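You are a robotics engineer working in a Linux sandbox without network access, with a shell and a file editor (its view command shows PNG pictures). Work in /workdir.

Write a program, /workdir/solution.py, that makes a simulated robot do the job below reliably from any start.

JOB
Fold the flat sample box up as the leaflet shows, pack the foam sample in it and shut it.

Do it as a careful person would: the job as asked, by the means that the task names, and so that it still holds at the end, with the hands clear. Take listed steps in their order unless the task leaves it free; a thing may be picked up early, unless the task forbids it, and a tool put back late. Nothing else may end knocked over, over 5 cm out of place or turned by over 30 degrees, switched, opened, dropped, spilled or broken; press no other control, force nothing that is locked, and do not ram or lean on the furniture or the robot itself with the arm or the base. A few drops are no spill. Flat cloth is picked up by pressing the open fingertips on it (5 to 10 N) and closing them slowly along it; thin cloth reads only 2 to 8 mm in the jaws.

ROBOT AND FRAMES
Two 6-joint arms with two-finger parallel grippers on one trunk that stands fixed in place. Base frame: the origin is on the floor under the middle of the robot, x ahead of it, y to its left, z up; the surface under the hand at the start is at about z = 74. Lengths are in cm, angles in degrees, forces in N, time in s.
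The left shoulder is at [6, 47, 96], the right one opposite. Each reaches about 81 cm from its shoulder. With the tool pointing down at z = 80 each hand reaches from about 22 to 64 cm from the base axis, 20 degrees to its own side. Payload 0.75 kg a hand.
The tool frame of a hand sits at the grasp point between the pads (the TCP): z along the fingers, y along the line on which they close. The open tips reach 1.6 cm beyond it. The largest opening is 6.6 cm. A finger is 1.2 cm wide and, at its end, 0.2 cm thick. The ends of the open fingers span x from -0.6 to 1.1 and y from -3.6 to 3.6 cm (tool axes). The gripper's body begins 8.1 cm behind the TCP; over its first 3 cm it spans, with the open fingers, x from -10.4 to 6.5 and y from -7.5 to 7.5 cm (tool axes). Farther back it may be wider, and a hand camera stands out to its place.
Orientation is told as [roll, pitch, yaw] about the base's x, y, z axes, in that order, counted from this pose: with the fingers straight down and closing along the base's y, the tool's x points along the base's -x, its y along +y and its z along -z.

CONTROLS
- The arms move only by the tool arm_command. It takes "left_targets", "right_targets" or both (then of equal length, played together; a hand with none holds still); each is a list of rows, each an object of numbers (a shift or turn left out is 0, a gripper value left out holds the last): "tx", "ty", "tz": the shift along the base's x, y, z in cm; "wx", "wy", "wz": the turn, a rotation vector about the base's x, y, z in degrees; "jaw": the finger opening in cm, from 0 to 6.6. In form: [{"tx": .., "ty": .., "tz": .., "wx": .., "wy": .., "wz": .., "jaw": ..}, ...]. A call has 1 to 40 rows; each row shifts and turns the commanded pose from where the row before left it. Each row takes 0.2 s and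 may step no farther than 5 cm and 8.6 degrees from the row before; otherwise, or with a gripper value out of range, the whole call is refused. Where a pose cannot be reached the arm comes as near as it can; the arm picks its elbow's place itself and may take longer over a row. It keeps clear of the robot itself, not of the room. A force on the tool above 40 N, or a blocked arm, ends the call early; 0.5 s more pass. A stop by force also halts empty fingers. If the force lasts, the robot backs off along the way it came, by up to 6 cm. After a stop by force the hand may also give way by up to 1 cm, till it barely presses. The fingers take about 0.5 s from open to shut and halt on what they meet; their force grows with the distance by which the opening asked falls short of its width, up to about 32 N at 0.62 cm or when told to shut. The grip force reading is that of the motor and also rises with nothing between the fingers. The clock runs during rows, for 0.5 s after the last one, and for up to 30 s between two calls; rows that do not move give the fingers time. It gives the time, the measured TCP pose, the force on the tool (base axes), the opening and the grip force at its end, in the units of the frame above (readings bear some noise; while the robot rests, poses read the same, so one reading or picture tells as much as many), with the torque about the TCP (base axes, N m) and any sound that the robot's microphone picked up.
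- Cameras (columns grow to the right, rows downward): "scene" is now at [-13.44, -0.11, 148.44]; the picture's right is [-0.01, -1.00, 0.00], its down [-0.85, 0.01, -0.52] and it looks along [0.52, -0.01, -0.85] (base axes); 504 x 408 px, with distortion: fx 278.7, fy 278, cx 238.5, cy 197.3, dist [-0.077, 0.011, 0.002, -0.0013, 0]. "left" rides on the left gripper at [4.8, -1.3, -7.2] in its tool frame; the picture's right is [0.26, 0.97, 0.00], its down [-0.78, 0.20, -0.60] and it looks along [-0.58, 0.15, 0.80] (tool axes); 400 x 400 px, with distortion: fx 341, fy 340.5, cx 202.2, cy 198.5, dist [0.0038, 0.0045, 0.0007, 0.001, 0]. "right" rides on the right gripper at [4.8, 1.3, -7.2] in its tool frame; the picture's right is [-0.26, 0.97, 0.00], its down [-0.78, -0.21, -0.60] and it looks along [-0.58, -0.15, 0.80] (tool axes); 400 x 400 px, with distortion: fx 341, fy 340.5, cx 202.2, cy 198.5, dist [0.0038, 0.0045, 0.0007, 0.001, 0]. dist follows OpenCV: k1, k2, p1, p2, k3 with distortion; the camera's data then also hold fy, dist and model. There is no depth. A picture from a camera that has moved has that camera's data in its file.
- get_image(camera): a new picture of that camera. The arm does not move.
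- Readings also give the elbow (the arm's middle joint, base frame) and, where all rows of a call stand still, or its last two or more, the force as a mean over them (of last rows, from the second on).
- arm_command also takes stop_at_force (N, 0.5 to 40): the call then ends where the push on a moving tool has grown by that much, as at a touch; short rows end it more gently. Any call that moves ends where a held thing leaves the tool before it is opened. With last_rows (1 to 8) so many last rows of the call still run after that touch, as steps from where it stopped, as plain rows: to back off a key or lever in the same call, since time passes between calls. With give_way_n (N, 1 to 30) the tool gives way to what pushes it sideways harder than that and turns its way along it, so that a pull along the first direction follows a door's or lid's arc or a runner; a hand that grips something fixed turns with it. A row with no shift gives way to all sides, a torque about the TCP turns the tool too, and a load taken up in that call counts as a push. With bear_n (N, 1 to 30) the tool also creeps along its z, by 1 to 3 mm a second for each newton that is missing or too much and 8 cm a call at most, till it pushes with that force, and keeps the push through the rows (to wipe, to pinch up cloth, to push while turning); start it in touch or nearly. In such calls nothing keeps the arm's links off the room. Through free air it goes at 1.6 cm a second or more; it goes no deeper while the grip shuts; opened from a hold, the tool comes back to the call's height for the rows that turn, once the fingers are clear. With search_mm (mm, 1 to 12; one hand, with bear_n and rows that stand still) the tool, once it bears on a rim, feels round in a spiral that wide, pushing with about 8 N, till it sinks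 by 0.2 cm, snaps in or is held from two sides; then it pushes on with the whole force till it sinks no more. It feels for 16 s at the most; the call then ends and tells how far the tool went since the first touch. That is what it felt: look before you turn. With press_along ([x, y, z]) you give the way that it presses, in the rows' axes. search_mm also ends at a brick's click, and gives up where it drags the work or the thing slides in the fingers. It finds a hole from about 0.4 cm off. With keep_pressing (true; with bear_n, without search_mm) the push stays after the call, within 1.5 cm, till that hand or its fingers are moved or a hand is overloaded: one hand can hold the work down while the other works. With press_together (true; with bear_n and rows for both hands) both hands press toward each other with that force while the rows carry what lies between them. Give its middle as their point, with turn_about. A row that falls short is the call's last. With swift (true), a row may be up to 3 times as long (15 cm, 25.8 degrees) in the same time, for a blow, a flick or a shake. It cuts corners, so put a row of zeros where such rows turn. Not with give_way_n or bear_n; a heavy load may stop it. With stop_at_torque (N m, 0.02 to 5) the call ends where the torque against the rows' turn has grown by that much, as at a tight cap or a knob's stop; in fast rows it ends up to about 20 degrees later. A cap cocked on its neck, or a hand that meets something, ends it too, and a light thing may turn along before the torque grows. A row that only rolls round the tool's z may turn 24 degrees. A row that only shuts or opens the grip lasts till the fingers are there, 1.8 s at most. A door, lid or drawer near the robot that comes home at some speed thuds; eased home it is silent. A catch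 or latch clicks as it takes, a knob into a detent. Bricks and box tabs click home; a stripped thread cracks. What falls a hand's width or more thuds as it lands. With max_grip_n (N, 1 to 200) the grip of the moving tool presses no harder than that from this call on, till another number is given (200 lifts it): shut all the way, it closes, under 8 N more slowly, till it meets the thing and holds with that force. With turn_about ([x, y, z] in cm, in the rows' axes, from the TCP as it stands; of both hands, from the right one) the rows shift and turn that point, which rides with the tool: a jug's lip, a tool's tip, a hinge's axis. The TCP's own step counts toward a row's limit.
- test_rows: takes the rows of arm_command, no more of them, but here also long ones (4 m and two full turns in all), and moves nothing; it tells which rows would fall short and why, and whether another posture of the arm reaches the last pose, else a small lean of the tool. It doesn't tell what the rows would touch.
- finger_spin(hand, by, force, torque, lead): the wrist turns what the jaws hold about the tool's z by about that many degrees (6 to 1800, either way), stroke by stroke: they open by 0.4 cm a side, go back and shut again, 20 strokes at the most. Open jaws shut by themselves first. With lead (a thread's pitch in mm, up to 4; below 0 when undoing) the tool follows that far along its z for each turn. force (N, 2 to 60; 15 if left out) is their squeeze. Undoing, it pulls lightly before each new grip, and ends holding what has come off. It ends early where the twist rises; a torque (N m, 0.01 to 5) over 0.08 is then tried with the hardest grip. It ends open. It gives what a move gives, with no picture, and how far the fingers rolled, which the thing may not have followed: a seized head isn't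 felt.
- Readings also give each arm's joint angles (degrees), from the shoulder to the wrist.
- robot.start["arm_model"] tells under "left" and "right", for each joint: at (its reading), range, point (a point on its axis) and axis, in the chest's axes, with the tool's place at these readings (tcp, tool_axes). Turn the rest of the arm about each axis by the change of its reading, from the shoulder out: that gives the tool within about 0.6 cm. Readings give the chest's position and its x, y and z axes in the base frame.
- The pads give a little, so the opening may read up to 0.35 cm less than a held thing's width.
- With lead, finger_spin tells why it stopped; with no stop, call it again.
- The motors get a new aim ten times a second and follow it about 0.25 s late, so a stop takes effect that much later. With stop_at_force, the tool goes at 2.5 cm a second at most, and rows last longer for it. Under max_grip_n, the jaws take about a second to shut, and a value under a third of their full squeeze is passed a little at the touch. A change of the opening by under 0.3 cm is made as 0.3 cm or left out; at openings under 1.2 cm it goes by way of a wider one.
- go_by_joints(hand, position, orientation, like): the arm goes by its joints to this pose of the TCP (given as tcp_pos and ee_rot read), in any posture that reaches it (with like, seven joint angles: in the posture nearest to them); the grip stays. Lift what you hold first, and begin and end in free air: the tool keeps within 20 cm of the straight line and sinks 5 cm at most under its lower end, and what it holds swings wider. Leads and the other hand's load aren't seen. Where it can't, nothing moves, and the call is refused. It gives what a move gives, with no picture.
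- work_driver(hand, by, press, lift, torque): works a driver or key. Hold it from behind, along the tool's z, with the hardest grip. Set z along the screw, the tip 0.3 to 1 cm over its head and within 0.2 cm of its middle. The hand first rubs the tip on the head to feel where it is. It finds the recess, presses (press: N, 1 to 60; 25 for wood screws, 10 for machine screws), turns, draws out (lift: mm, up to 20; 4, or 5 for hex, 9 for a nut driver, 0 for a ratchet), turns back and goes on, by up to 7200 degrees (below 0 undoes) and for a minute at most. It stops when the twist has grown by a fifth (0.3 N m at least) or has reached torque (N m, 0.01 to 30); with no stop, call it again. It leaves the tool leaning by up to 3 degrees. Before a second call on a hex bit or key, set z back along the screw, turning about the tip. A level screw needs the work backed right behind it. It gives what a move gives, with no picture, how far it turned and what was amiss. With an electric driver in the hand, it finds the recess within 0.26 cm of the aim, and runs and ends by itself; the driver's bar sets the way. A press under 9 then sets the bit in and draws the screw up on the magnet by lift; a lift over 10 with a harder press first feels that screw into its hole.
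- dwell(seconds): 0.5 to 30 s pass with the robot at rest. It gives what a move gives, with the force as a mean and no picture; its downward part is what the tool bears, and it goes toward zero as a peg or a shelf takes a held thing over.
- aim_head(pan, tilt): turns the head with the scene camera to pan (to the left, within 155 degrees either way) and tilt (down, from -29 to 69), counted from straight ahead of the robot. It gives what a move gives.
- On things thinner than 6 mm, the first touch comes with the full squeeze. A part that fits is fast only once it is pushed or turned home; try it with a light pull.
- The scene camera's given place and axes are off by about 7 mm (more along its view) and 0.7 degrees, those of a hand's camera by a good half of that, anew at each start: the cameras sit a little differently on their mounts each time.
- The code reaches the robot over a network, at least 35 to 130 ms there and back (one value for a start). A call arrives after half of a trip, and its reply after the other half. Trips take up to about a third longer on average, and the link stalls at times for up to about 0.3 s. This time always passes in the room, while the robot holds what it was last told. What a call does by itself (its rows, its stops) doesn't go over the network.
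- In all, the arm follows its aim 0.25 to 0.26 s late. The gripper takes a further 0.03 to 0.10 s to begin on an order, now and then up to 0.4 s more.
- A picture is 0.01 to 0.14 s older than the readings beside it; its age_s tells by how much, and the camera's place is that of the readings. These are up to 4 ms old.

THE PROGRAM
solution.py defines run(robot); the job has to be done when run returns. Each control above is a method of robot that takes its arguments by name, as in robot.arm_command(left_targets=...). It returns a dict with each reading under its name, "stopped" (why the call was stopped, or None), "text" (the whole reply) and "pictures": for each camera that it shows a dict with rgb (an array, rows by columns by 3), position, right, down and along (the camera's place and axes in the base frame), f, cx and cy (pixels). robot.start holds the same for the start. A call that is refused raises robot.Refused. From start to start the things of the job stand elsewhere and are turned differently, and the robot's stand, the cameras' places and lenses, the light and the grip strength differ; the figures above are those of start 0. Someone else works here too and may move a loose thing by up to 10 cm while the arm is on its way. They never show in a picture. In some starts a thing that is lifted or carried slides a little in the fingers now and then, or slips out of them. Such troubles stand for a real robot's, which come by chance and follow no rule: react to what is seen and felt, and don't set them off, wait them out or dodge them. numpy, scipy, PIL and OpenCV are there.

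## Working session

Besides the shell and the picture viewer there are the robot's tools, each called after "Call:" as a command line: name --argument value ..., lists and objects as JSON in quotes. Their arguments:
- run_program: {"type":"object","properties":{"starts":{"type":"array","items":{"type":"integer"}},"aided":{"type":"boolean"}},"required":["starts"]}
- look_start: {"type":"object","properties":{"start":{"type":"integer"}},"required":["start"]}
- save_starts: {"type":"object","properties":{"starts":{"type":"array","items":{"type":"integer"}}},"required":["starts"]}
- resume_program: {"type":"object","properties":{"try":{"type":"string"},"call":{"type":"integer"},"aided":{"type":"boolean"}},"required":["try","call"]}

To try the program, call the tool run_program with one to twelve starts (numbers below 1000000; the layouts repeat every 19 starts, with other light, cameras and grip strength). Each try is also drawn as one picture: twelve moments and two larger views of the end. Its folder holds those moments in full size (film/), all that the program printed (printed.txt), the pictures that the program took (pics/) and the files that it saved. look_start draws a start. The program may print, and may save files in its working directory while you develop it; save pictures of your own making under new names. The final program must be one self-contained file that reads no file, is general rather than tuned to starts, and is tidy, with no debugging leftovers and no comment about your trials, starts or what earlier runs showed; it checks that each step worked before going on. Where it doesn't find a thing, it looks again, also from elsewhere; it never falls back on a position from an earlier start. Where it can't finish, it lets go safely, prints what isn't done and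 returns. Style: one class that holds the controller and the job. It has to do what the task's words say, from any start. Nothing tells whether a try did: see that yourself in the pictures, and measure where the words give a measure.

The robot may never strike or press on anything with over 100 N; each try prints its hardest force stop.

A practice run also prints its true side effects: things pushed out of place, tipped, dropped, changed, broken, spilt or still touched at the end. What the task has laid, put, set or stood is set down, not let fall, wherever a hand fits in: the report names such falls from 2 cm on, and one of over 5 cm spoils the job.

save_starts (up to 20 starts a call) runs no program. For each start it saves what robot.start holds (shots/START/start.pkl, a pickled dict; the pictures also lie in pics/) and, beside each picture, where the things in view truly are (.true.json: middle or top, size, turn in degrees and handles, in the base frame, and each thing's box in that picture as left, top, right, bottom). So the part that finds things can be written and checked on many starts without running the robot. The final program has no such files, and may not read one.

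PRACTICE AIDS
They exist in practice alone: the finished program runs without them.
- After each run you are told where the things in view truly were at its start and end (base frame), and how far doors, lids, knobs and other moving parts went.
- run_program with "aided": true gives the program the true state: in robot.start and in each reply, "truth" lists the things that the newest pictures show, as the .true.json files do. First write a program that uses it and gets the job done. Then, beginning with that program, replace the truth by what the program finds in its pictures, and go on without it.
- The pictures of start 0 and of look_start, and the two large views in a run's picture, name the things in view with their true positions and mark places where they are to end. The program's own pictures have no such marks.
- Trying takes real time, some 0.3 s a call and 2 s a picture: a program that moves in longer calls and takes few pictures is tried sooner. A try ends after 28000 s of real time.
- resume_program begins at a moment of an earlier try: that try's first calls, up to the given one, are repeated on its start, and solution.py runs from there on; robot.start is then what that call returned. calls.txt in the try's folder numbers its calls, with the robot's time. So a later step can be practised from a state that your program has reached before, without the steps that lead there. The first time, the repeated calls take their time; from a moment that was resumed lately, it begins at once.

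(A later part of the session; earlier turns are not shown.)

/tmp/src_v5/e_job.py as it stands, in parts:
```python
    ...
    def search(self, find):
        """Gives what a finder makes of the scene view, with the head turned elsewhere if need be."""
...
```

Call:
run_program --starts '[286,287,288,289,290,291,292,293,294,295]' --aided false

```text
start 286: the program ran to its end; ended at 966 s after 411 calls; force stops 0; side effects: none; picture: runs/097_start286/film.png
truly, at the start (base frame, cm): flat sample box middle [40.9, 18.4, 74.1], turned 31.0 degrees; foam sample middle [46.0, -14.0, 75.7], turned -79.0 degrees; flat sample box inside top [40.9, 18.5, 74.2], turned 31.0 degrees; flat sample box back wall middle [34.9, 28.3, 74.1], turned to -0.0 degrees (shut 90.0, open 0.0); flat sample box left side middle [30.5, 12.1, 74.1], turned to 0.0 degrees (shut 90.0, open 0.0); flat sample box left back ear middle [24.6, 21.9, 74.1], turned to 0.0 degrees (shut 90.0, open 0.0); flat sample box right side middle [51.4, 24.7, 74.1], turned to 0.0 degrees (shut 90.0, open 0.0); flat sample box left front ear middle [36.6, 2.1, 74.1], turned to -0.0 degrees (shut 90.0, open 0.0); flat sample box right back ear middle [45.4, 34.5, 74.1], turned to 0.0 degrees (shut 90.0, open 0.0); flat sample box front wall middle [46.9, 8.5, 74.1], turned to -0.0 degrees (shut 90.0, open 0.0); flat sample box lid middle [29.1, 37.9, 74.1], turned to -0.0 degrees (shut 90.0, open 0.0); flat sample box wall top middle [48.4, 6.1, 74.1], turned to -0.0 degrees (shut 90.0, open 0.0); flat sample box left lid wing middle [19.2, 32.3, 74.1], turned to 0.0 degrees (shut 90.0, open 0.0); flat sample box right front ear middle [57.4, 14.8, 74.1], turned to -0.0 degrees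 (shut 90.0, open 0.0); flat sample box inner wall middle [49.8, 3.7, 74.1], turned to -0.0 degrees (shut 90.0, open 0.0); flat sample box right lid wing middle [38.6, 44.1, 74.1], turned to 0.0 degrees (shut 90.0, open 0.0)
truly, at the end (base frame, cm): flat sample box middle [36.1, 1.1, 74.1], turned 4.0 degrees; flat sample box right back ear middle [42.4, 10.3, 76.7], turned to 89.5 degrees (shut 90.0, open 0.0); flat sample box wall top middle [36.7, -7.6, 79.3], turned to 94.6 degrees (shut 90.0, open 0.0); flat sample box front wall middle [36.7, -7.9, 76.7], turned to 89.5 degrees (shut 90.0, open 0.0); flat sample box inner wall middle [36.7, -7.4, 76.7], turned to 84.6 degrees (shut 90.0, open 0.0)
truly, parts that move: flat sample box back wall turns from 90 (shut) to 0 (open) degrees: -0 at the start, -7.1 to 79.6 on the way, 79 at the end; flat sample box left side turns from 90 (shut) to 0 (open) degrees: 0 at the start, 0 to 148.8 on the way, 89.7 at the end; flat sample box left back ear turns from 90 (shut) to 0 (open) degrees: 0 at the start, -26.9 to 157.6 on the way, 88.7 at the end; flat sample box right side turns from 90 (shut) to 0 (open) degrees: 0 at the start, 0 to 140 on the way, 89.9 at the end; flat sample box left front ear turns from 90 (shut) to 0 (open) degrees: -0 at the start, -26.9 to 155.8 on the way, 87.9 at the end; flat sample box right back ear turns from 90 (shut) to 0 (open) degrees: 0 at the start, -4.7 to 155.4 on the way, 89.5 at the end; flat sample box front wall turns from 90 (shut) to 0 (open) degrees: -0 at the start, -0 to 90.6 on the way, 89.5 at the end; flat sample box lid turns from 90 (shut) to 0 (open) degrees: -0 at the start, -5.1 to 94.3 on the way, 94.2 at the end
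The box is folded, packed and shut.

start 287: the program ran to its end; ended at 1186 s after 505 calls; force stops 0; side effects: none; picture: runs/097_start287/film.png
truly, at the start (base frame, cm): flat sample box middle [30.5, 9.8, 74.1], turned 8.0 degrees; foam sample middle [43.5, -16.6, 75.7], turned -27.0 degrees; flat sample box inside top [30.5, 9.9, 74.2], turned 8.0 degrees; flat sample box right side middle [42.6, 11.5, 74.1], turned to 0.0 degrees (shut 90.0, open 0.0); flat sample box right back ear middle [41.0, 22.9, 74.1], turned to 0.0 degrees (shut 90.0, open 0.0); flat sample box back wall middle [28.9, 21.3, 74.1], turned to -0.0 degrees (shut 90.0, open 0.0); flat sample box inner wall middle [32.8, -7.2, 74.1], turned to -0.0 degrees (shut 90.0, open 0.0); leaflet for the sample box middle [63.7, 19.7, 87.3], turned -93.0 degrees; flat sample box right front ear middle [44.1, -0.1, 74.1], turned to -0.0 degrees (shut 90.0, open 0.0); flat sample box right lid wing middle [38.6, 34.3, 74.1], turned to 0.0 degrees (shut 90.0, open 0.0); flat sample box wall top middle [32.5, -4.4, 74.1], turned to -0.0 degrees (shut 90.0, open 0.0); flat sample box front wall middle [32.1, -1.6, 74.1], turned to -0.0 degrees (shut 90.0, open 0.0); flat sample box lid middle [27.4, 32.4, 74.1], turned to 0.0 degrees (shut 90.0, open 0.0); flat sample box lid flap middle [25.9, 43.1, 74.1], turned to 0.0 degrees (shut 90.0, open 0.0)
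truly, at the end (base frame, cm): flat sample box middle [36.8, 0.7, 74.1], turned 5.0 degrees; flat sample box inside top [36.7, 0.8, 74.2], turned 5.0 degrees; flat sample box wall top middle [37.5, -8.0, 79.3], turned to 92.0 degrees (shut 90.0, open 0.0); flat sample box back wall middle [36.0, 9.7, 76.7], turned to 88.0 degrees (shut 90.0, open 0.0); flat sample box front wall middle [37.5, -8.2, 76.7], turned to 89.5 degrees (shut 90.0, open 0.0); flat sample box right back ear middle [42.8, 10.0, 76.7], turned to 89.8 degrees (shut 90.0, open 0.0); flat sample box inner wall middle [37.5, -7.7, 76.7], turned to 87.2 degrees (shut 90.0, open 0.0); leaflet for the sample box middle [63.7, 19.7, 87.3], turned -93.0 degrees; flat sample box right front ear middle [44.2, -7.4, 76.7], turned to 89.6 degrees (shut 90.0, open 0.0)
truly, parts that move: flat sample box right side turns from 90 (shut) to 0 (open) degrees: 0 at the start, 0 to 140.9 on the way, 89.5 at the end; flat sample box right back ear turns from 90 (shut) to 0 (open) degrees: 0 at the start, -6.5 to 156.8 on the way, 89.8 at the end; flat sample box back wall turns from 90 (shut) to 0 (open) degrees: -0 at the start, -7.3 to 90.5 on the way, 88 at the end; flat sample box inner wall turns from 90 (shut) to 0 (open) degrees: -0 at the start, -0 to 106.7 on the way, 87.2 at the end; flat sample box right front ear turns from 90 (shut) to 0 (open) degrees: -0 at the start, -6.5 to 154.9 on the way, 89.6 at the end; flat sample box right lid wing turns from 90 (shut) to 0 (open) degrees: 0 at the start, 0 to 151 on the way, 88.3 at the end; flat sample box wall top turns from 90 (shut) to 0 (open) degrees: -0 at the start, -0 to 99.9 on the way, 92 at the end; flat sample box front wall turns from 90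 (shut) to 0 (open) degrees: -0 at the start, -0 to 90.5 on the way, 89.5 at the end
While folding the front wall: a move ended early: out of reach.
The box is folded, packed and shut.

start 288: the program ran to its end; ended at 1219 s after 534 calls; force stops 0; side effects: none; picture: runs/097_start288/film.png
truly, at the start (base frame, cm): flat sample box middle [32.1, 6.4, 74.1], turned 14.0 degrees; foam sample middle [33.4, -19.2, 75.7], turned -160.0 degrees; flat sample box inside top [32.1, 6.5, 74.2], turned 14.0 degrees; flat sample box back wall middle [29.4, 17.6, 74.1], turned to -0.0 degrees (shut 90.0, open 0.0); flat sample box right back ear middle [41.2, 20.4, 74.1], turned to 0.0 degrees (shut 90.0, open 0.0); flat sample box right side middle [43.9, 9.3, 74.1], turned to 0.0 degrees (shut 90.0, open 0.0); flat sample box inner wall middle [36.1, -10.3, 74.1], turned to -0.0 degrees (shut 90.0, open 0.0); flat sample box wall top middle [35.5, -7.6, 74.1], turned to -0.0 degrees (shut 90.0, open 0.0); flat sample box front wall middle [34.8, -4.9, 74.1], turned to -0.0 degrees (shut 90.0, open 0.0); flat sample box lid middle [26.7, 28.5, 74.1], turned to 0.0 degrees (shut 90.0, open 0.0); flat sample box left side middle [20.2, 3.5, 74.1], turned to 0.0 degrees (shut 90.0, open 0.0); flat sample box left front ear middle [23.0, -7.8, 74.1], turned to -0.0 degrees (shut 90.0, open 0.0); flat sample box right lid wing middle [37.6, 31.6, 74.1], turned to 0.0 degrees (shut 90.0, open 0.0); leaflet for the sample box middle [59.8, 8.3, 87.3], turned -92.0 degrees; flat sample box right front ear middle [46.7, -2.1, 74.1], turned to -0.0 degrees (shut 90.0, open 0.0); flat sample box lid flap middle [24.2, 39.0, 74.1], turned to 0.0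 degrees (shut 90.0, open 0.0)
truly, at the end (base frame, cm): flat sample box middle [37.7, 0.4, 74.1], turned 4.0 degrees; flat sample box wall top middle [38.3, -8.4, 79.3], turned to 93.7 degrees (shut 90.0, open 0.0); flat sample box back wall middle [37.1, 9.4, 76.7], turned to 87.8 degrees (shut 90.0, open 0.0); flat sample box inner wall middle [38.3, -8.1, 76.7], turned to 85.5 degrees (shut 90.0, open 0.0); flat sample box lid flap middle [38.2, -7.7, 76.5], turned to 85.8 degrees (shut 90.0, open 0.0); flat sample box right back ear middle [44.0, 9.5, 76.7], turned to 89.5 degrees (shut 90.0, open 0.0)
truly, parts that move: flat sample box back wall turns from 90 (shut) to 0 (open) degrees: -0 at the start, -6.9 to 90.5 on the way, 87.8 at the end; flat sample box right back ear turns from 90 (shut) to 0 (open) degrees: 0 at the start, -10.9 to 155.7 on the way, 89.5 at the end; flat sample box right side turns from 90 (shut) to 0 (open) degrees: 0 at the start, 0 to 143.1 on the way, 89.6 at the end; flat sample box inner wall turns from 90 (shut) to 0 (open) degrees: -0 at the start, -0.1 to 107.5 on the way, 85.5 at the end; flat sample box wall top turns from 90 (shut) to 0 (open) degrees: -0 at the start, -0.1 to 102.3 on the way, 93.7 at the end; flat sample box front wall turns from 90 (shut) to 0 (open) degrees: -0 at the start, -0 to 90.6 on the way, 89.5 at the end; flat sample box lid turns from 90 (shut) to 0 (open) degrees: 0 at the start, -4.9 to 94.1 on the way, 94.1 at the end; flat sample box left side turns from 90 (shut) to 0 (open) degrees: 0 at the start, 0 to 150 on the way, 89.8 at the end
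The box is folded, packed and shut.

start 289: the program ran to its end; ended at 1055 s after 430 calls; force stops 0; side effects: none; picture: runs/097_start289/film.png
truly, at the start (base frame, cm): flat sample box middle [36.2, 4.1, 74.1], turned 10.0 degrees; foam sample middle [36.8, -24.4, 75.7], turned 47.0 degrees; flat sample box inside top [36.2, 4.3, 74.2], turned 10.0 degrees; flat sample box back wall middle [34.1, 15.5, 74.1], turned to -0.0 degrees (shut 90.0, open 0.0); flat sample box inner wall middle [39.2, -12.8, 74.1], turned to -0.0 degrees (shut 90.0, open 0.0); flat sample box wall top middle [38.7, -10.0, 74.1], turned to -0.0 degrees (shut 90.0, open 0.0); flat sample box left back ear middle [22.2, 13.3, 74.1], turned to 0.0 degrees (shut 90.0, open 0.0); flat sample box left side middle [24.2, 2.0, 74.1], turned to 0.0 degrees (shut 90.0, open 0.0); flat sample box front wall middle [38.2, -7.3, 74.1], turned to -0.0 degrees (shut 90.0, open 0.0); flat sample box right back ear middle [46.1, 17.6, 74.1], turned to 0.0 degrees (shut 90.0, open 0.0); flat sample box lid middle [32.1, 26.5, 74.1], turned to 0.0 degrees (shut 90.0, open 0.0); flat sample box right side middle [48.2, 6.3, 74.1], turned to 0.0 degrees (shut 90.0, open 0.0); flat sample box left front ear middle [26.2, -9.5, 74.1], turned to -0.0 degrees (shut 90.0, open 0.0); flat sample box left lid wing middle [20.9, 24.9, 74.1], turned to 0.0 degrees (shut 90.0, open 0.0); flat sample box right front ear middle [50.2, -5.2, 74.1], turned to -0.0 degrees (shut 90.0, open 0.0); flat sample box right lid wing middle [43.2, 28.9, 74.1], turned to 0.0 degrees (shut 90.0, open 0.0)
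truly, at the end (base frame, cm): flat sample box middle [38.8, -1.8, 74.1], turned 8.0 degrees; flat sample box wall top middle [40.1, -10.4, 79.3], turned to 93.4 degrees (shut 90.0, open 0.0); flat sample box inner wall middle [40.1, -10.1, 76.7], turned to 85.8 degrees (shut 90.0, open 0.0); flat sample box lid flap middle [40.0, -9.8, 76.5], turned to 85.6 degrees (shut 90.0, open 0.0); flat sample box back wall middle [37.5, 7.2, 76.7], turned to 87.8 degrees (shut 90.0, open 0.0); flat sample box right back ear middle [44.3, 7.9, 76.7], turned to 89.5 degrees (shut 90.0, open 0.0)
truly, parts that move: flat sample box back wall turns from 90 (shut) to 0 (open) degrees: -0 at the start, -7.5 to 90.5 on the way, 87.8 at the end; flat sample box inner wall turns from 90 (shut) to 0 (open) degrees: -0 at the start, -0 to 106.4 on the way, 85.8 at the end; flat sample box wall top turns from 90 (shut) to 0 (open) degrees: -0 at the start, -0 to 102.1 on the way, 93.4 at the end; flat sample box left back ear turns from 90 (shut) to 0 (open) degrees: 0 at the start, -12.1 to 157.8 on the way, 88.7 at the end; flat sample box left side turns from 90 (shut) to 0 (open) degrees: 0 at the start, 0 to 143.7 on the way, 89.5 at the end; flat sample box front wall turns from 90 (shut) to 0 (open) degrees: -0 at the start, -0 to 90.5 on the way, 89.5 at the end; flat sample box right back ear turns from 90 (shut) to 0 (open) degrees: 0 at the start, -25.1 to 155.1 on the way, 89.5 at the end; flat sample box lid turns from 90 (shut) to 0 (open) degrees: 0 at the start, -5.5 to 94.3 on the way, 94.2 at the end
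The box is folded, packed and shut.

start 290: the program ran to its end; ended at 1230 s after 523 calls; force stops 0; side effects: none; picture: runs/097_start290/film.png
truly, at the start (base frame, cm): flat sample box middle [32.0, 28.4, 74.1], turned -6.0 degrees; foam sample middle [38.2, -4.1, 75.7], turned 107.0 degrees; flat sample box inside top [32.0, 28.6, 74.2], turned -6.0 degrees; flat sample box back wall middle [33.2, 40.0, 74.1], turned to -0.0 degrees (shut 90.0, open 0.0); flat sample box inner wall middle [30.3, 11.3, 74.1], turned to -0.0 degrees (shut 90.0, open 0.0); flat sample box lid middle [34.3, 51.1, 74.1], turned to 0.0 degrees (shut 90.0, open 0.0); flat sample box left back ear middle [21.1, 41.1, 74.1], turned to 0.0 degrees (shut 90.0, open 0.0); flat sample box wall top middle [30.6, 14.1, 74.1], turned to -0.0 degrees (shut 90.0, open 0.0); flat sample box left lid wing middle [23.1, 52.6, 74.1], turned to 0.0 degrees (shut 90.0, open 0.0); flat sample box right back ear middle [45.3, 38.7, 74.1], turned to 0.0 degrees (shut 90.0, open 0.0); flat sample box front wall middle [30.9, 16.9, 74.1], turned to -0.0 degrees (shut 90.0, open 0.0); flat sample box right lid wing middle [45.6, 50.4, 74.1], turned to 0.0 degrees (shut 90.0, open 0.0); flat sample box left side middle [19.9, 29.7, 74.1], turned to 0.0 degrees (shut 90.0, open 0.0); flat sample box right front ear middle [43.0, 15.6, 74.1], turned to -0.0 degrees (shut 90.0, open 0.0); flat sample box lid flap middle [35.4, 61.8, 74.1], turned to 0.0 degrees (shut 90.0, open 0.0); flat sample box right side middle [44.2, 27.2, 74.1], turned to 0.0 degrees (shut 90.0, open 0.0)
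truly, at the end (base frame, cm): flat sample box middle [35.9, 0.7, 74.1], turned 5.0 degrees; foam sample middle [35.6, 1.5, 75.9], turned -174.0 degrees; flat sample box inside top [35.9, 0.9, 74.2], turned 5.0 degrees; leaflet for the sample box middle [61.3, 31.2, 87.3], turned -95.0 degrees; yellow t-shirt middle [25.9, -68.9, 77.5], its own corners (two of the hem, then the upper outer ends) [[17.9, -68.4, 74.2], [25.6, -66.5, 74.1], [27.7, -78.9, 74.1], [19.9, -61.7, 74.3]], the middle of its top edge [35.2, -74.1, 74.2], 18% lying open; flat sample box wall top middle [36.7, -8.0, 79.3], turned to 94.9 degrees (shut 90.0, open 0.0); flat sample box back wall middle [35.2, 9.8, 76.7], turned to 87.8 degrees (shut 90.0, open 0.0); flat sample box left back ear middle [28.4, 8.9, 76.7], turned to 89.5 degrees (shut 90.0, open 0.0); flat sample box left front ear middle [30.0, -8.6, 76.7], turned to 89.6 degrees (shut 90.0, open 0.0); flat sample box right back ear middle [42.0, 10.0, 76.7], turned to 89.5 degrees (shut 90.0, open 0.0); flat sample box front wall middle [36.7, -8.2, 76.7], turned to 89.5 degrees (shut 90.0, open 0.0); flat sample box inner wall middle [36.7, -7.7, 76.7], turned to 84.3 degrees (shut 90.0, open 0.0); flat sample box right front ear middle [43.4, -7.4, 76.7], turned to 89.6 degrees (shut 90.0, open 0.0)
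truly, parts that move: flat sample box back wall turns from 90 (shut) to 0 (open) degrees: -0 at the start, -0.8 to 90.5 on the way, 87.8 at the end; flat sample box inner wall turns from 90 (shut) to 0 (open) degrees: -0 at the start, -0 to 106.1 on the way, 84.3 at the end; flat sample box lid turns from 90 (shut) to 0 (open) degrees: 0 at the start, -5.4 to 94.3 on the way, 94.2 at the end; flat sample box left back ear turns from 90 (shut) to 0 (open) degrees: 0 at the start, -27.7 to 156.8 on the way, 89.5 at the end; flat sample box wall top turns from 90 (shut) to 0 (open) degrees: -0 at the start, -0 to 102.7 on the way, 94.9 at the end; flat sample box left lid wing turns from 90 (shut) to 0 (open) degrees: 0 at the start, 0 to 156.1 on the way, 91.1 at the end; flat sample box right back ear turns from 90 (shut) to 0 (open) degrees: 0 at the start, -15.8 to 156.8 on the way, 89.5 at the end; flat sample box front wall turns from 90 (shut) to 0 (open) degrees: -0 at the start, -0 to 90.6 on the way, 89.5 at the end
The box is folded, packed and shut.

start 291: the program ran to its end; ended at 1395 s after 598 calls; force stops 1, the hardest at 42 N; side effects: none; picture: runs/097_start291/film.png
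truly, at the start (base frame, cm): flat sample box middle [27.3, 14.5, 74.1], turned 10.0 degrees; foam sample middle [35.4, -12.2, 75.7], turned -176.0 degrees; flat sample box inside top [27.3, 14.7, 74.2], turned 10.0 degrees; flat sample box right back ear middle [37.3, 27.9, 74.1], turned to 0.0 degrees (shut 90.0, open 0.0); flat sample box right side middle [39.3, 16.6, 74.1], turned to 0.0 degrees (shut 90.0, open 0.0); flat sample box back wall middle [25.3, 25.9, 74.1], turned to -0.0 degrees (shut 90.0, open 0.0); leaflet for the sample box middle [60.1, 24.4, 87.3], turned -94.0 degrees; flat sample box right lid wing middle [34.5, 39.3, 74.1], turned to 0.0 degrees (shut 90.0, open 0.0); flat sample box inner wall middle [30.2, -2.4, 74.1], turned to -0.0 degrees (shut 90.0, open 0.0); flat sample box lid middle [23.4, 37.0, 74.1], turned to 0.0 degrees (shut 90.0, open 0.0); flat sample box right front ear middle [41.3, 5.1, 74.1], turned to -0.0 degrees (shut 90.0, open 0.0); flat sample box wall top middle [29.8, 0.3, 74.1], turned to -0.0 degrees (shut 90.0, open 0.0); flat sample box front wall middle [29.3, 3.1, 74.1], turned to -0.0 degrees (shut 90.0, open 0.0); flat sample box lid flap middle [21.6, 47.6, 74.1], turned to 0.0 degrees (shut 90.0, open 0.0)
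truly, at the end (base frame, cm): flat sample box middle [36.2, 0.8, 74.1], turned 6.0 degrees; flat sample box inside top [36.2, 1.0, 74.2], turned 6.0 degrees; leaflet for the sample box middle [60.4, 24.6, 87.3], turned -94.0 degrees; flat sample box wall top middle [37.1, -7.9, 79.3], turned to 95.8 degrees (shut 90.0, open 0.0); flat sample box front wall middle [37.1, -8.1, 76.7], turned to 89.5 degrees (shut 90.0, open 0.0); flat sample box inner wall middle [37.1, -7.6, 76.7], turned to 83.4 degrees (shut 90.0, open 0.0); yellow t-shirt middle [25.9, -73.9, 77.5], its own corners (two of the hem, then the upper outer ends) [[17.9, -73.4, 74.2], [25.6, -71.5, 74.1], [27.7, -83.9, 74.1], [19.9, -66.7, 74.3]], the middle of its top edge [35.2, -79.1, 74.2], 18% lying open; flat sample box right front ear middle [43.7, -7.2, 76.7], turned to 89.6 degrees (shut 90.0, open 0.0)
truly, parts that move: flat sample box right back ear turns from 90 (shut) to 0 (open) degrees: 0 at the start, -14.2 to 154.8 on the way, 89.4 at the end; flat sample box right side turns from 90 (shut) to 0 (open) degrees: 0 at the start, 0 to 147.3 on the way, 89.7 at the end; flat sample box back wall turns from 90 (shut) to 0 (open) degrees: -0 at the start, -8.1 to 85.9 on the way, 85.9 at the end; flat sample box right lid wing turns from 90 (shut) to 0 (open) degrees: 0 at the start, -1.5 to 154.5 on the way, 90.3 at the end; flat sample box inner wall turns from 90 (shut) to 0 (open) degrees: -0 at the start, -0 to 100.4 on the way, 83.4 at the end; flat sample box lid turns from 90 (shut) to 0 (open) degrees: 0 at the start, -6 to 94.2 on the way, 94.2 at the end; flat sample box right front ear turns from 90 (shut) to 0 (open) degrees: -0 at the start, -13.9 to 155.4 on the way, 89.6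 at the end; flat sample box wall top turns from 90 (shut) to 0 (open) degrees: -0 at the start, -0 to 99.9 on the way, 95.8 at the end
While folding the front wall: the inner wall did not go down.
While folding the front wall: a move ended early: stopped in row 6 (right hand): the force on the tool passed its limit at 42 N (the readings are from after the stop); the commanded pose is now the measured one.
While folding the front wall: the left hand finds no free way.
The box is folded, packed and shut.

start 292: the program ran to its end; ended at 1015 s after 438 calls; force stops 0; side effects: none; picture: runs/097_start292/film.png
truly, at the start (base frame, cm): flat sample box middle [34.3, 19.0, 74.1], turned 17.0 degrees; foam sample middle [37.7, -7.3, 75.7], turned -173.0 degrees; flat sample box inside top [34.2, 19.1, 74.2], turned 17.0 degrees; flat sample box inner wall middle [39.3, 2.6, 74.1], turned to -0.0 degrees (shut 90.0, open 0.0); flat sample box back wall middle [30.9, 30.1, 74.1], turned to -0.0 degrees (shut 90.0, open 0.0); flat sample box wall top middle [38.5, 5.2, 74.1], turned to -0.0 degrees (shut 90.0, open 0.0); flat sample box front wall middle [37.7, 8.0, 74.1], turned to -0.0 degrees (shut 90.0, open 0.0); flat sample box left front ear middle [26.0, 4.3, 74.1], turned to -0.0 degrees (shut 90.0, open 0.0); flat sample box right back ear middle [42.5, 33.6, 74.1], turned to 0.0 degrees (shut 90.0, open 0.0); flat sample box lid middle [27.6, 40.8, 74.1], turned to 0.0 degrees (shut 90.0, open 0.0); flat sample box right side middle [45.9, 22.6, 74.1], turned to 0.0 degrees (shut 90.0, open 0.0); flat sample box right lid wing middle [38.3, 44.5, 74.1], turned to 0.0 degrees (shut 90.0, open 0.0); flat sample box left side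 middle [22.6, 15.4, 74.1], turned to 0.0 degrees (shut 90.0, open 0.0); flat sample box right front ear middle [49.3, 11.5, 74.1], turned to -0.0 degrees (shut 90.0, open 0.0); flat sample box lid flap middle [24.4, 51.1, 74.1], turned to 0.0 degrees (shut 90.0, open 0.0); leaflet for the sample box middle [65.1, 33.0, 87.3], turned -83.0 degrees
truly, at the end (base frame, cm): flat sample box middle [35.7, 0.2, 74.1], turned 5.0 degrees; yellow t-shirt middle [30.9, -68.9, 77.5], its own corners (two of the hem, then the upper outer ends) [[23.0, -68.4, 74.2], [30.6, -66.5, 74.1], [32.7, -78.8, 74.1], [24.9, -61.7, 74.3]], the middle of its top edge [40.2, -74.1, 74.2], 18% lying open; leaflet for the sample box middle [65.1, 33.0, 87.3], turned -83.0 degrees; flat sample box back wall middle [35.0, 9.2, 76.7], turned to 87.8 degrees (shut 90.0, open 0.0); flat sample box wall top middle [36.4, -8.5, 79.3], turned to 94.8 degrees (shut 90.0, open 0.0); flat sample box right back ear middle [41.8, 9.5, 76.7], turned to 89.5 degrees (shut 90.0, open 0.0); flat sample box front wall middle [36.4, -8.8, 76.7], turned to 89.5 degrees (shut 90.0, open 0.0); flat sample box inner wall middle [36.4, -8.3, 76.7], turned to 84.4 degrees (shut 90.0, open 0.0); flat sample box right front ear middle [43.1, -8.0, 76.7], turned to 89.6 degrees (shut 90.0, open 0.0)
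truly, parts that move: flat sample box inner wall turns from 90 (shut) to 0 (open) degrees: -0 at the start, -0 to 106.8 on the way, 84.4 at the end; flat sample box back wall turns from 90 (shut) to 0 (open) degrees: -0 at the start, -3.3 to 90.5 on the way, 87.8 at the end; flat sample box wall top turns from 90 (shut) to 0 (open) degrees: -0 at the start, -0 to 102.1 on the way, 94.8 at the end; flat sample box front wall turns from 90 (shut) to 0 (open) degrees: -0 at the start, -0.1 to 90.5 on the way, 89.5 at the end; flat sample box left front ear turns from 90 (shut) to 0 (open) degrees: -0 at the start, -24.4 to 155.1 on the way, 89.6 at the end; flat sample box right back ear turns from 90 (shut) to 0 (open) degrees: 0 at the start, -19.1 to 154.9 on the way, 89.5 at the end; flat sample box lid turns from 90 (shut) to 0 (open) degrees: 0 at the start, -5.2 to 94.3 on the way, 94.2 at the end; flat sample box right side turns from 90 (shut) to 0 (open) degrees: 0 at the start, 0 to 148.9 on the way, 89.7 at the end
The box is folded, packed and shut.

start 293: the program ran to its end; ended at 1150 s after 477 calls; force stops 0; side effects: none; picture: runs/097_start293/film.png
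truly, at the start (base frame, cm): flat sample box middle [35.4, 11.3, 74.1], turned 61.0 degrees; foam sample middle [56.3, -8.9, 75.7], turned 170.0 degrees; flat sample box inside top [35.3, 11.3, 74.2], turned 61.0 degrees; leaflet for the sample box middle [61.0, 33.6, 87.3], turned -44.0 degrees; flat sample box right side middle [41.3, 21.9, 74.1], turned to 0.0 degrees (shut 90.0, open 0.0); flat sample box right back ear middle [31.3, 27.5, 74.1], turned to 0.0 degrees (shut 90.0, open 0.0); flat sample box right front ear middle [51.5, 16.2, 74.1], turned to -0.0 degrees (shut 90.0, open 0.0); flat sample box back wall middle [25.3, 16.9, 74.1], turned to -0.0 degrees (shut 90.0, open 0.0); flat sample box right lid wing middle [20.7, 32.4, 74.1], turned to 0.0 degrees (shut 90.0, open 0.0); flat sample box front wall middle [45.5, 5.6, 74.1], turned to -0.0 degrees (shut 90.0, open 0.0); flat sample box wall top middle [48.0, 4.3, 74.1], turned to -0.0 degrees (shut 90.0, open 0.0); flat sample box inner wall middle [50.4, 2.9, 74.1], turned to -0.0 degrees (shut 90.0, open 0.0); flat sample box lid middle [15.5, 22.3, 74.1], turned to 0.0 degrees (shut 90.0, open 0.0); flat sample box left side middle [29.4, 0.6, 74.1], turned to 0.0 degrees (shut 90.0, open 0.0); flat sample box left front ear middle [39.6, -5.0, 74.1], turned to -0.0 degrees (shut 90.0, open 0.0)
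truly, at the end (base frame, cm): flat sample box middle [36.7, 5.8, 74.1], turned 8.0 degrees; flat sample box inside top [36.7, 5.9, 74.2], turned 8.0 degrees; leaflet for the sample box middle [61.0, 33.6, 87.3], turned -44.0 degrees; flat sample box right back ear middle [42.3, 15.5, 76.7], turned to 89.5 degrees (shut 90.0, open 0.0); flat sample box lid middle [36.6, 6.4, 79.0], turned to 94.2 degrees (shut 90.0, open 0.0)
truly, parts that move: flat sample box right side turns from 90 (shut) to 0 (open) degrees: 0 at the start, 0 to 140.3 on the way, 89.5 at the end; flat sample box right back ear turns from 90 (shut) to 0 (open) degrees: 0 at the start, -5.3 to 155.5 on the way, 89.5 at the end; flat sample box right front ear turns from 90 (shut) to 0 (open) degrees: -0 at the start, -10 to 153.9 on the way, 89.6 at the end; flat sample box back wall turns from 90 (shut) to 0 (open) degrees: -0 at the start, -7.6 to 79.7 on the way, 79.7 at the end; flat sample box right lid wing turns from 90 (shut) to 0 (open) degrees: 0 at the start, -0.8 to 154 on the way, 90 at the end; flat sample box front wall turns from 90 (shut) to 0 (open) degrees: -0 at the start, -0 to 90.6 on the way, 89.5 at the end; flat sample box wall top turns from 90 (shut) to 0 (open) degrees: -0 at the start, -0 to 100.3 on the way, 93.3 at the end; flat sample box inner wall turns from 90 (shut) to 0 (open) degrees: -0 at the start, -0 to 107.4 on the way, 85.9 at the end
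The box is folded, packed and shut.

start 294: the program ran to its end; ended at 1008 s after 428 calls; force stops 0; side effects: none; picture: runs/097_start294/film.png
truly, at the start (base frame, cm): flat sample box middle [35.4, 13.5, 74.1], turned 2.0 degrees; foam sample middle [39.8, -20.0, 75.7], turned -135.0 degrees; flat sample box inside top [35.4, 13.6, 74.2], turned 2.0 degrees; flat sample box inner wall middle [36.0, -3.7, 74.1], turned to -0.0 degrees (shut 90.0, open 0.0); flat sample box wall top middle [35.9, -0.9, 74.1], turned to -0.0 degrees (shut 90.0, open 0.0); flat sample box front wall middle [35.8, 1.9, 74.1], turned to -0.0 degrees (shut 90.0, open 0.0); flat sample box left side middle [23.2, 13.1, 74.1], turned to 0.0 degrees (shut 90.0, open 0.0); flat sample box right front ear middle [48.0, 2.3, 74.1], turned to -0.0 degrees (shut 90.0, open 0.0); flat sample box back wall middle [35.0, 25.1, 74.1], turned to -0.0 degrees (shut 90.0, open 0.0); flat sample box left back ear middle [22.9, 24.6, 74.1], turned to 0.0 degrees (shut 90.0, open 0.0); flat sample box left front ear middle [23.6, 1.5, 74.1], turned to -0.0 degrees (shut 90.0, open 0.0); flat sample box right side middle [47.6, 13.9, 74.1], turned to 0.0 degrees (shut 90.0, open 0.0); flat sample box right back ear middle [47.2, 25.4, 74.1], turned to 0.0 degrees (shut 90.0, open 0.0); flat sample box lid middle [34.7, 36.3, 74.1], turned to 0.0 degrees (shut 90.0, open 0.0); flat sample box left lid wing middle [23.4, 36.3, 74.1], turned to 0.0 degrees (shut 90.0, open 0.0); leaflet for the sample box middle [64.5, 18.8, 87.3], turned -87.0 degrees
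truly, at the end (base frame, cm): flat sample box middle [36.0, 0.9, 74.1], turned 3.0 degrees; flat sample box wall top middle [36.5, -7.8, 79.3], turned to 91.9 degrees (shut 90.0, open 0.0); flat sample box front wall middle [36.5, -8.0, 76.7], turned to 89.5 degrees (shut 90.0, open 0.0); flat sample box right back ear middle [42.3, 10.1, 76.7], turned to 89.5 degrees (shut 90.0, open 0.0); flat sample box inner wall middle [36.5, -7.5, 76.7], turned to 87.3 degrees (shut 90.0, open 0.0); flat sample box right front ear middle [43.2, -7.4, 76.7], turned to 89.6 degrees (shut 90.0, open 0.0)
truly, parts that move: flat sample box inner wall turns from 90 (shut) to 0 (open) degrees: -0 at the start, -0 to 107.1 on the way, 87.3 at the end; flat sample box wall top turns from 90 (shut) to 0 (open) degrees: -0 at the start, -0 to 101.8 on the way, 91.9 at the end; flat sample box front wall turns from 90 (shut) to 0 (open) degrees: -0 at the start, -0 to 90.5 on the way, 89.5 at the end; flat sample box left side turns from 90 (shut) to 0 (open) degrees: 0 at the start, 0 to 142.8 on the way, 89.5 at the end; flat sample box right front ear turns from 90 (shut) to 0 (open) degrees: -0 at the start, -7.9 to 155.1 on the way, 89.6 at the end; flat sample box back wall turns from 90 (shut) to 0 (open) degrees: -0 at the start, -6.6 to 89.6 on the way, 89.6 at the end; flat sample box left back ear turns from 90 (shut) to 0 (open) degrees: 0 at the start, -10.4 to 157.2 on the way, 87.9 at the end; flat sample box left front ear turns from 90 (shut) to 0 (open) degrees: -0 at the start, -10.4 to 155.9 on the way, 87.9 at the end
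The box is folded, packed and shut.

start 295: the program ran to its end; ended at 1004 s after 440 calls; force stops 0; side effects: none; picture: runs/097_start295/film.png
truly, at the start (base frame, cm): flat sample box middle [32.6, 22.8, 74.1], turned 12.0 degrees; foam sample middle [39.5, -5.2, 75.7], turned 98.0 degrees; flat sample box inside top [32.6, 22.9, 74.2], turned 12.0 degrees; flat sample box inner wall middle [36.3, 6.0, 74.1], turned to -0.0 degrees (shut 90.0, open 0.0); flat sample box left front ear middle [23.2, 8.8, 74.1], turned to -0.0 degrees (shut 90.0, open 0.0); flat sample box wall top middle [35.7, 8.7, 74.1], turned to -0.0 degrees (shut 90.0, open 0.0); flat sample box front wall middle [35.1, 11.5, 74.1], turned to -0.0 degrees (shut 90.0, open 0.0); flat sample box back wall middle [30.1, 34.1, 74.1], turned to -0.0 degrees (shut 90.0, open 0.0); flat sample box right back ear middle [42.1, 36.7, 74.1], turned to 0.0 degrees (shut 90.0, open 0.0); flat sample box right side middle [44.5, 25.4, 74.1], turned to 0.0 degrees (shut 90.0, open 0.0); flat sample box left side middle [20.7, 20.2, 74.1], turned to 0.0 degrees (shut 90.0, open 0.0); flat sample box lid middle [27.8, 45.1, 74.1], turned to 0.0 degrees (shut 90.0, open 0.0); flat sample box right lid wing middle [38.7, 47.9, 74.1], turned to 0.0 degrees (shut 90.0, open 0.0); flat sample box right front ear middle [47.0, 14.0, 74.1], turned to -0.0 degrees (shut 90.0, open 0.0); leaflet for the sample box middle [67.3, 20.8, 87.3], turned -87.0 degrees; flat sample box lid flap middle [25.4, 55.6, 74.1], turned to 0.0 degrees (shut 90.0, open 0.0)
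truly, at the end (base frame, cm): flat sample box middle [32.9, -4.0, 74.1], turned -2.0 degrees; flat sample box wall top middle [32.6, -12.7, 79.3], turned to 94.6 degrees (shut 90.0, open 0.0); flat sample box front wall middle [32.6, -13.0, 76.7], turned to 89.5 degrees (shut 90.0, open 0.0); yellow t-shirt middle [30.9, -68.9, 77.5], its own corners (two of the hem, then the upper outer ends) [[22.9, -68.4, 74.2], [30.6, -66.5, 74.1], [32.7, -78.9, 74.1], [24.9, -61.7, 74.3]], the middle of its top edge [40.2, -74.1, 74.2], 18% lying open; flat sample box inner wall middle [32.6, -12.5, 76.7], turned to 84.5 degrees (shut 90.0, open 0.0); flat sample box right front ear middle [39.3, -12.9, 76.7], turned to 89.6 degrees (shut 90.0, open 0.0); flat sample box back wall middle [33.2, 5.1, 76.7], turned to 87.8 degrees (shut 90.0, open 0.0); flat sample box lid middle [32.9, -3.4, 79.0], turned to 94.2 degrees (shut 90.0, open 0.0)
truly, parts that move: flat sample box inner wall turns from 90 (shut) to 0 (open) degrees: -0 at the start, -0 to 107.2 on the way, 84.5 at the end; flat sample box left front ear turns from 90 (shut) to 0 (open) degrees: -0 at the start, -19.3 to 154 on the way, 86.7 at the end; flat sample box wall top turns from 90 (shut) to 0 (open) degrees: -0 at the start, -0 to 102.7 on the way, 94.6 at the end; flat sample box front wall turns from 90 (shut) to 0 (open) degrees: -0 at the start, -0.1 to 90.5 on the way, 89.5 at the end; flat sample box back wall turns from 90 (shut) to 0 (open) degrees: -0 at the start, -7.3 to 90.5 on the way, 87.8 at the end; flat sample box right back ear turns from 90 (shut) to 0 (open) degrees: 0 at the start, -12.9 to 156.5 on the way, 89.5 at the end; flat sample box right side turns from 90 (shut) to 0 (open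) degrees: 0 at the start, 0 to 146.7 on the way, 89.7 at the end; flat sample box left side turns from 90 (shut) to 0 (open) degrees: 0 at the start, 0 to 146.1 on the way, 90 at the end
The box is folded, packed and shut.
```

```bash
cd /workdir && cmp solution.py /tmp/final_v5.py && echo same; timeout 60 python3 dev/ends.py '097_*'; ls -la /tmp/a.png
```

```text
same
-rw-r--r-- 1 agent agent 1547157 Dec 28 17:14 /tmp/a.png
```

View /tmp/a.png

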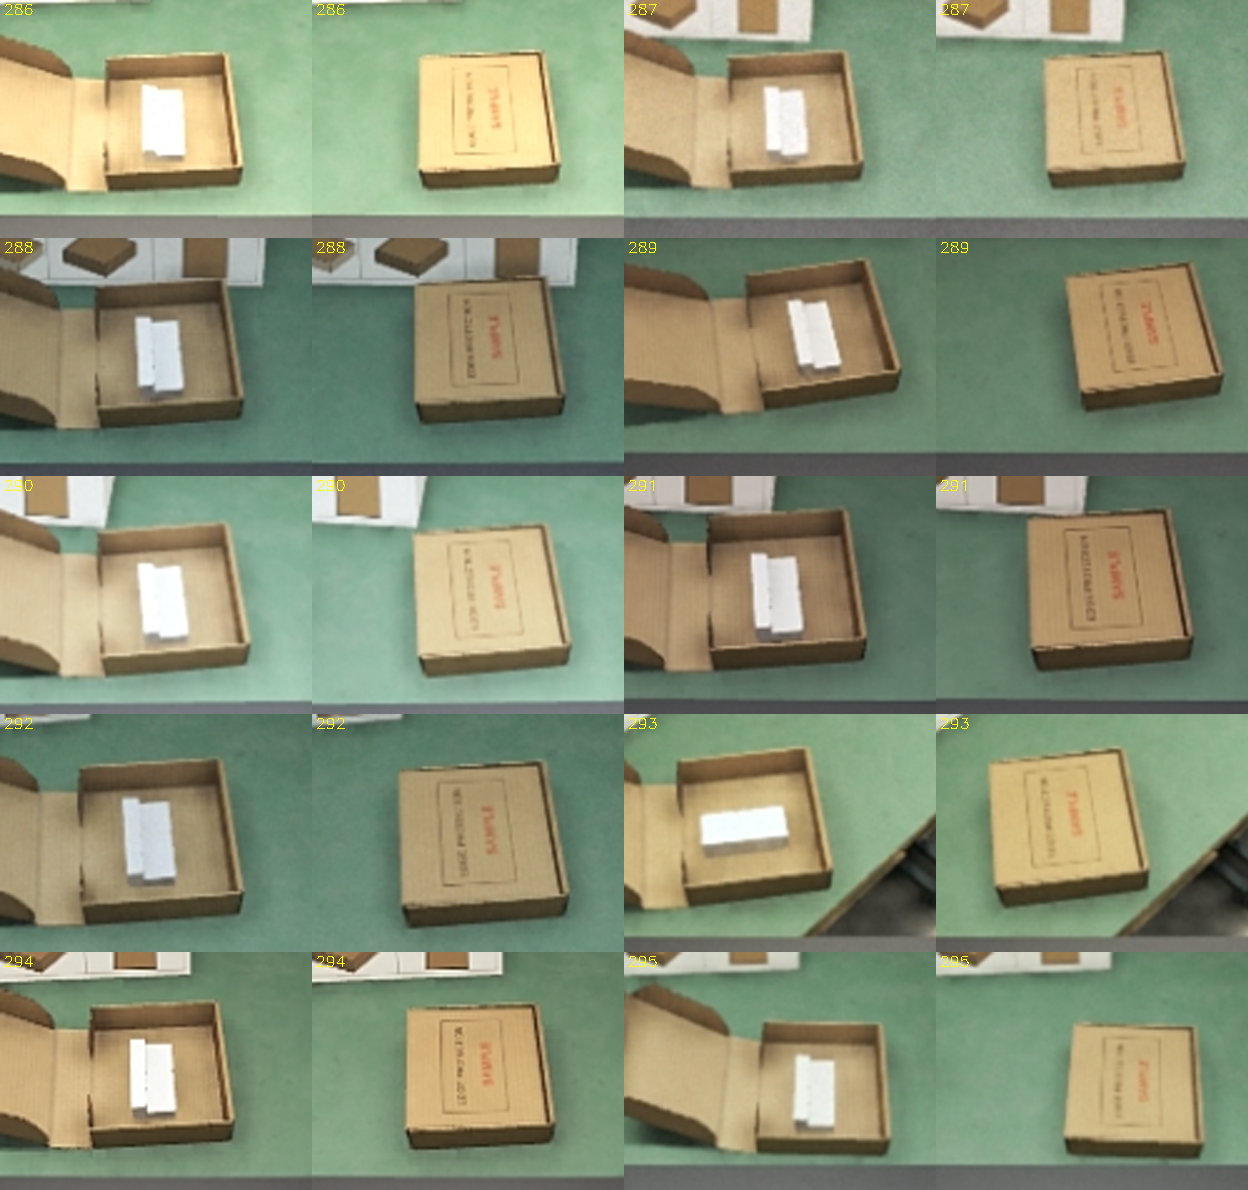

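```bash
cd /workdir && cat dev/ends.py; ls -d */097_* 097_* 2>/dev/null; for d in $(ls -d */097_* 2>/dev/null); do echo "== $d"; tail -n 4 $d/printed.txt; done
```

```text
# ends.py batch -> /tmp/a.png : for each try, the last picture with the lid open and hands away, and the very last one
import sys, glob, json, re, numpy as np, cv2
runs=sorted(glob.glob(f'/workdir/runs/{sys.argv[1]}'))
tiles=[]
for r in runs:
    sc=sorted(glob.glob(r+'/pics/*_scene.png'),key=lambda f:int(re.search(r'(\d+)_scene',f)[1]))
    hand=sorted(glob.glob(r+'/pics/*_right.png')+glob.glob(r+'/pics/*_left.png'),key=lambda f:int(re.search(r'/(\d+)_(right|left)',f)[1]))
    last=int(re.search(r'/(\d+)_(right|left)',hand[-1])[1])
    after=[f for f in sc if int(re.search(r'(\d+)_scene',f)[1])>last]
    row=[]
    for f in (after[0],sc[-1]):
        im=cv2.imread(f); j=json.load(open(f[:-4]+'.json'))
        p=np.array([35,2,76.])-j['position']; z=p@j['along']
        u=int(j['cx']+j['f']*(p@j['right'])/z); v=int(j['cy']+j['f']*(p@j['down'])/z)
        t=cv2.resize(im[v-50:v+45,u-65:u+60],None,fx=2.5,fy=2.5,interpolation=cv2.INTER_CUBIC)
        cv2.putText(t,r.split('start')[1],(3,14),0,0.5,(0,255,255),1); row.append(t)
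    tiles.append(np.hstack(row))
while len(tiles)%2: tiles.append(tiles[0]*0)
cv2.imwrite('/tmp/a.png',np.vstack([np.hstack(tiles[i:i+2]) for i in range(0,len(tiles),2)]))
runs/097_start286
runs/097_start287
runs/097_start288
runs/097_start289
runs/097_start290
runs/097_start291
runs/097_start292
runs/097_start293
runs/097_start294
runs/097_start295
== runs/097_start286
The box is folded, packed and shut.
== runs/097_start287
While folding the front wall: a move ended early: out of reach.
The box is folded, packed and shut.
== runs/097_start288
The box is folded, packed and shut.
== runs/097_start289
The box is folded, packed and shut.
== runs/097_start290
The box is folded, packed and shut.
== runs/097_start291
While folding the front wall: the inner wall did not go down.
While folding the front wall: a move ended early: stopped in row 6 (right hand): the force on the tool passed its limit at 42 N (the readings are from after the stop); the commanded pose is now the measured one.
While folding the front wall: the left hand finds no free way.
The box is folded, packed and shut.
== runs/097_start292
The box is folded, packed and shut.
== runs/097_start293
The box is folded, packed and shut.
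== runs/097_start294
The box is folded, packed and shut.
== runs/097_start295
The box is folded, packed and shut.
```

```bash
cd /workdir && ls runs/097_start293; timeout 20 python3 - <<'E'
import glob,re,json,cv2,numpy as np
r='runs/097_start293'
h=sorted(glob.glob(r+'/pics/*_right.png')+glob.glob(r+'/pics/*_left.png'),key=lambda f:int(re.search(r'/(\d+)_(right|left)',f)[1]))
sc=sorted(glob.glob(r+'/pics/*_scene.png'),key=lambda f:int(re.search(r'(\d+)_scene',f)[1]))
last=int(re.search(r'/(\d+)_(right|left)',h[-1])[1])
after=[f for f in sc if int(re.search(r'(\d+)_scene',f)[1])>last]
fs=[sc[0],h[-1],after[0],sc[-1]]
print(fs)
t=[cv2.resize(cv2.imread(f),(756,612),interpolation=cv2.INTER_CUBIC) for f in fs]
cv2.imwrite('/tmp/b.png',np.vstack([np.hstack(t[:2]),np.hstack(t[2:])]))
E
```

```text
calls.txt
film
film.png
pics
printed.txt
solution.py
['runs/097_start293/pics/000_scene.png', 'runs/097_start293/pics/462_right.png', 'runs/097_start293/pics/476_scene.png', 'runs/097_start293/pics/507_scene.png']
```

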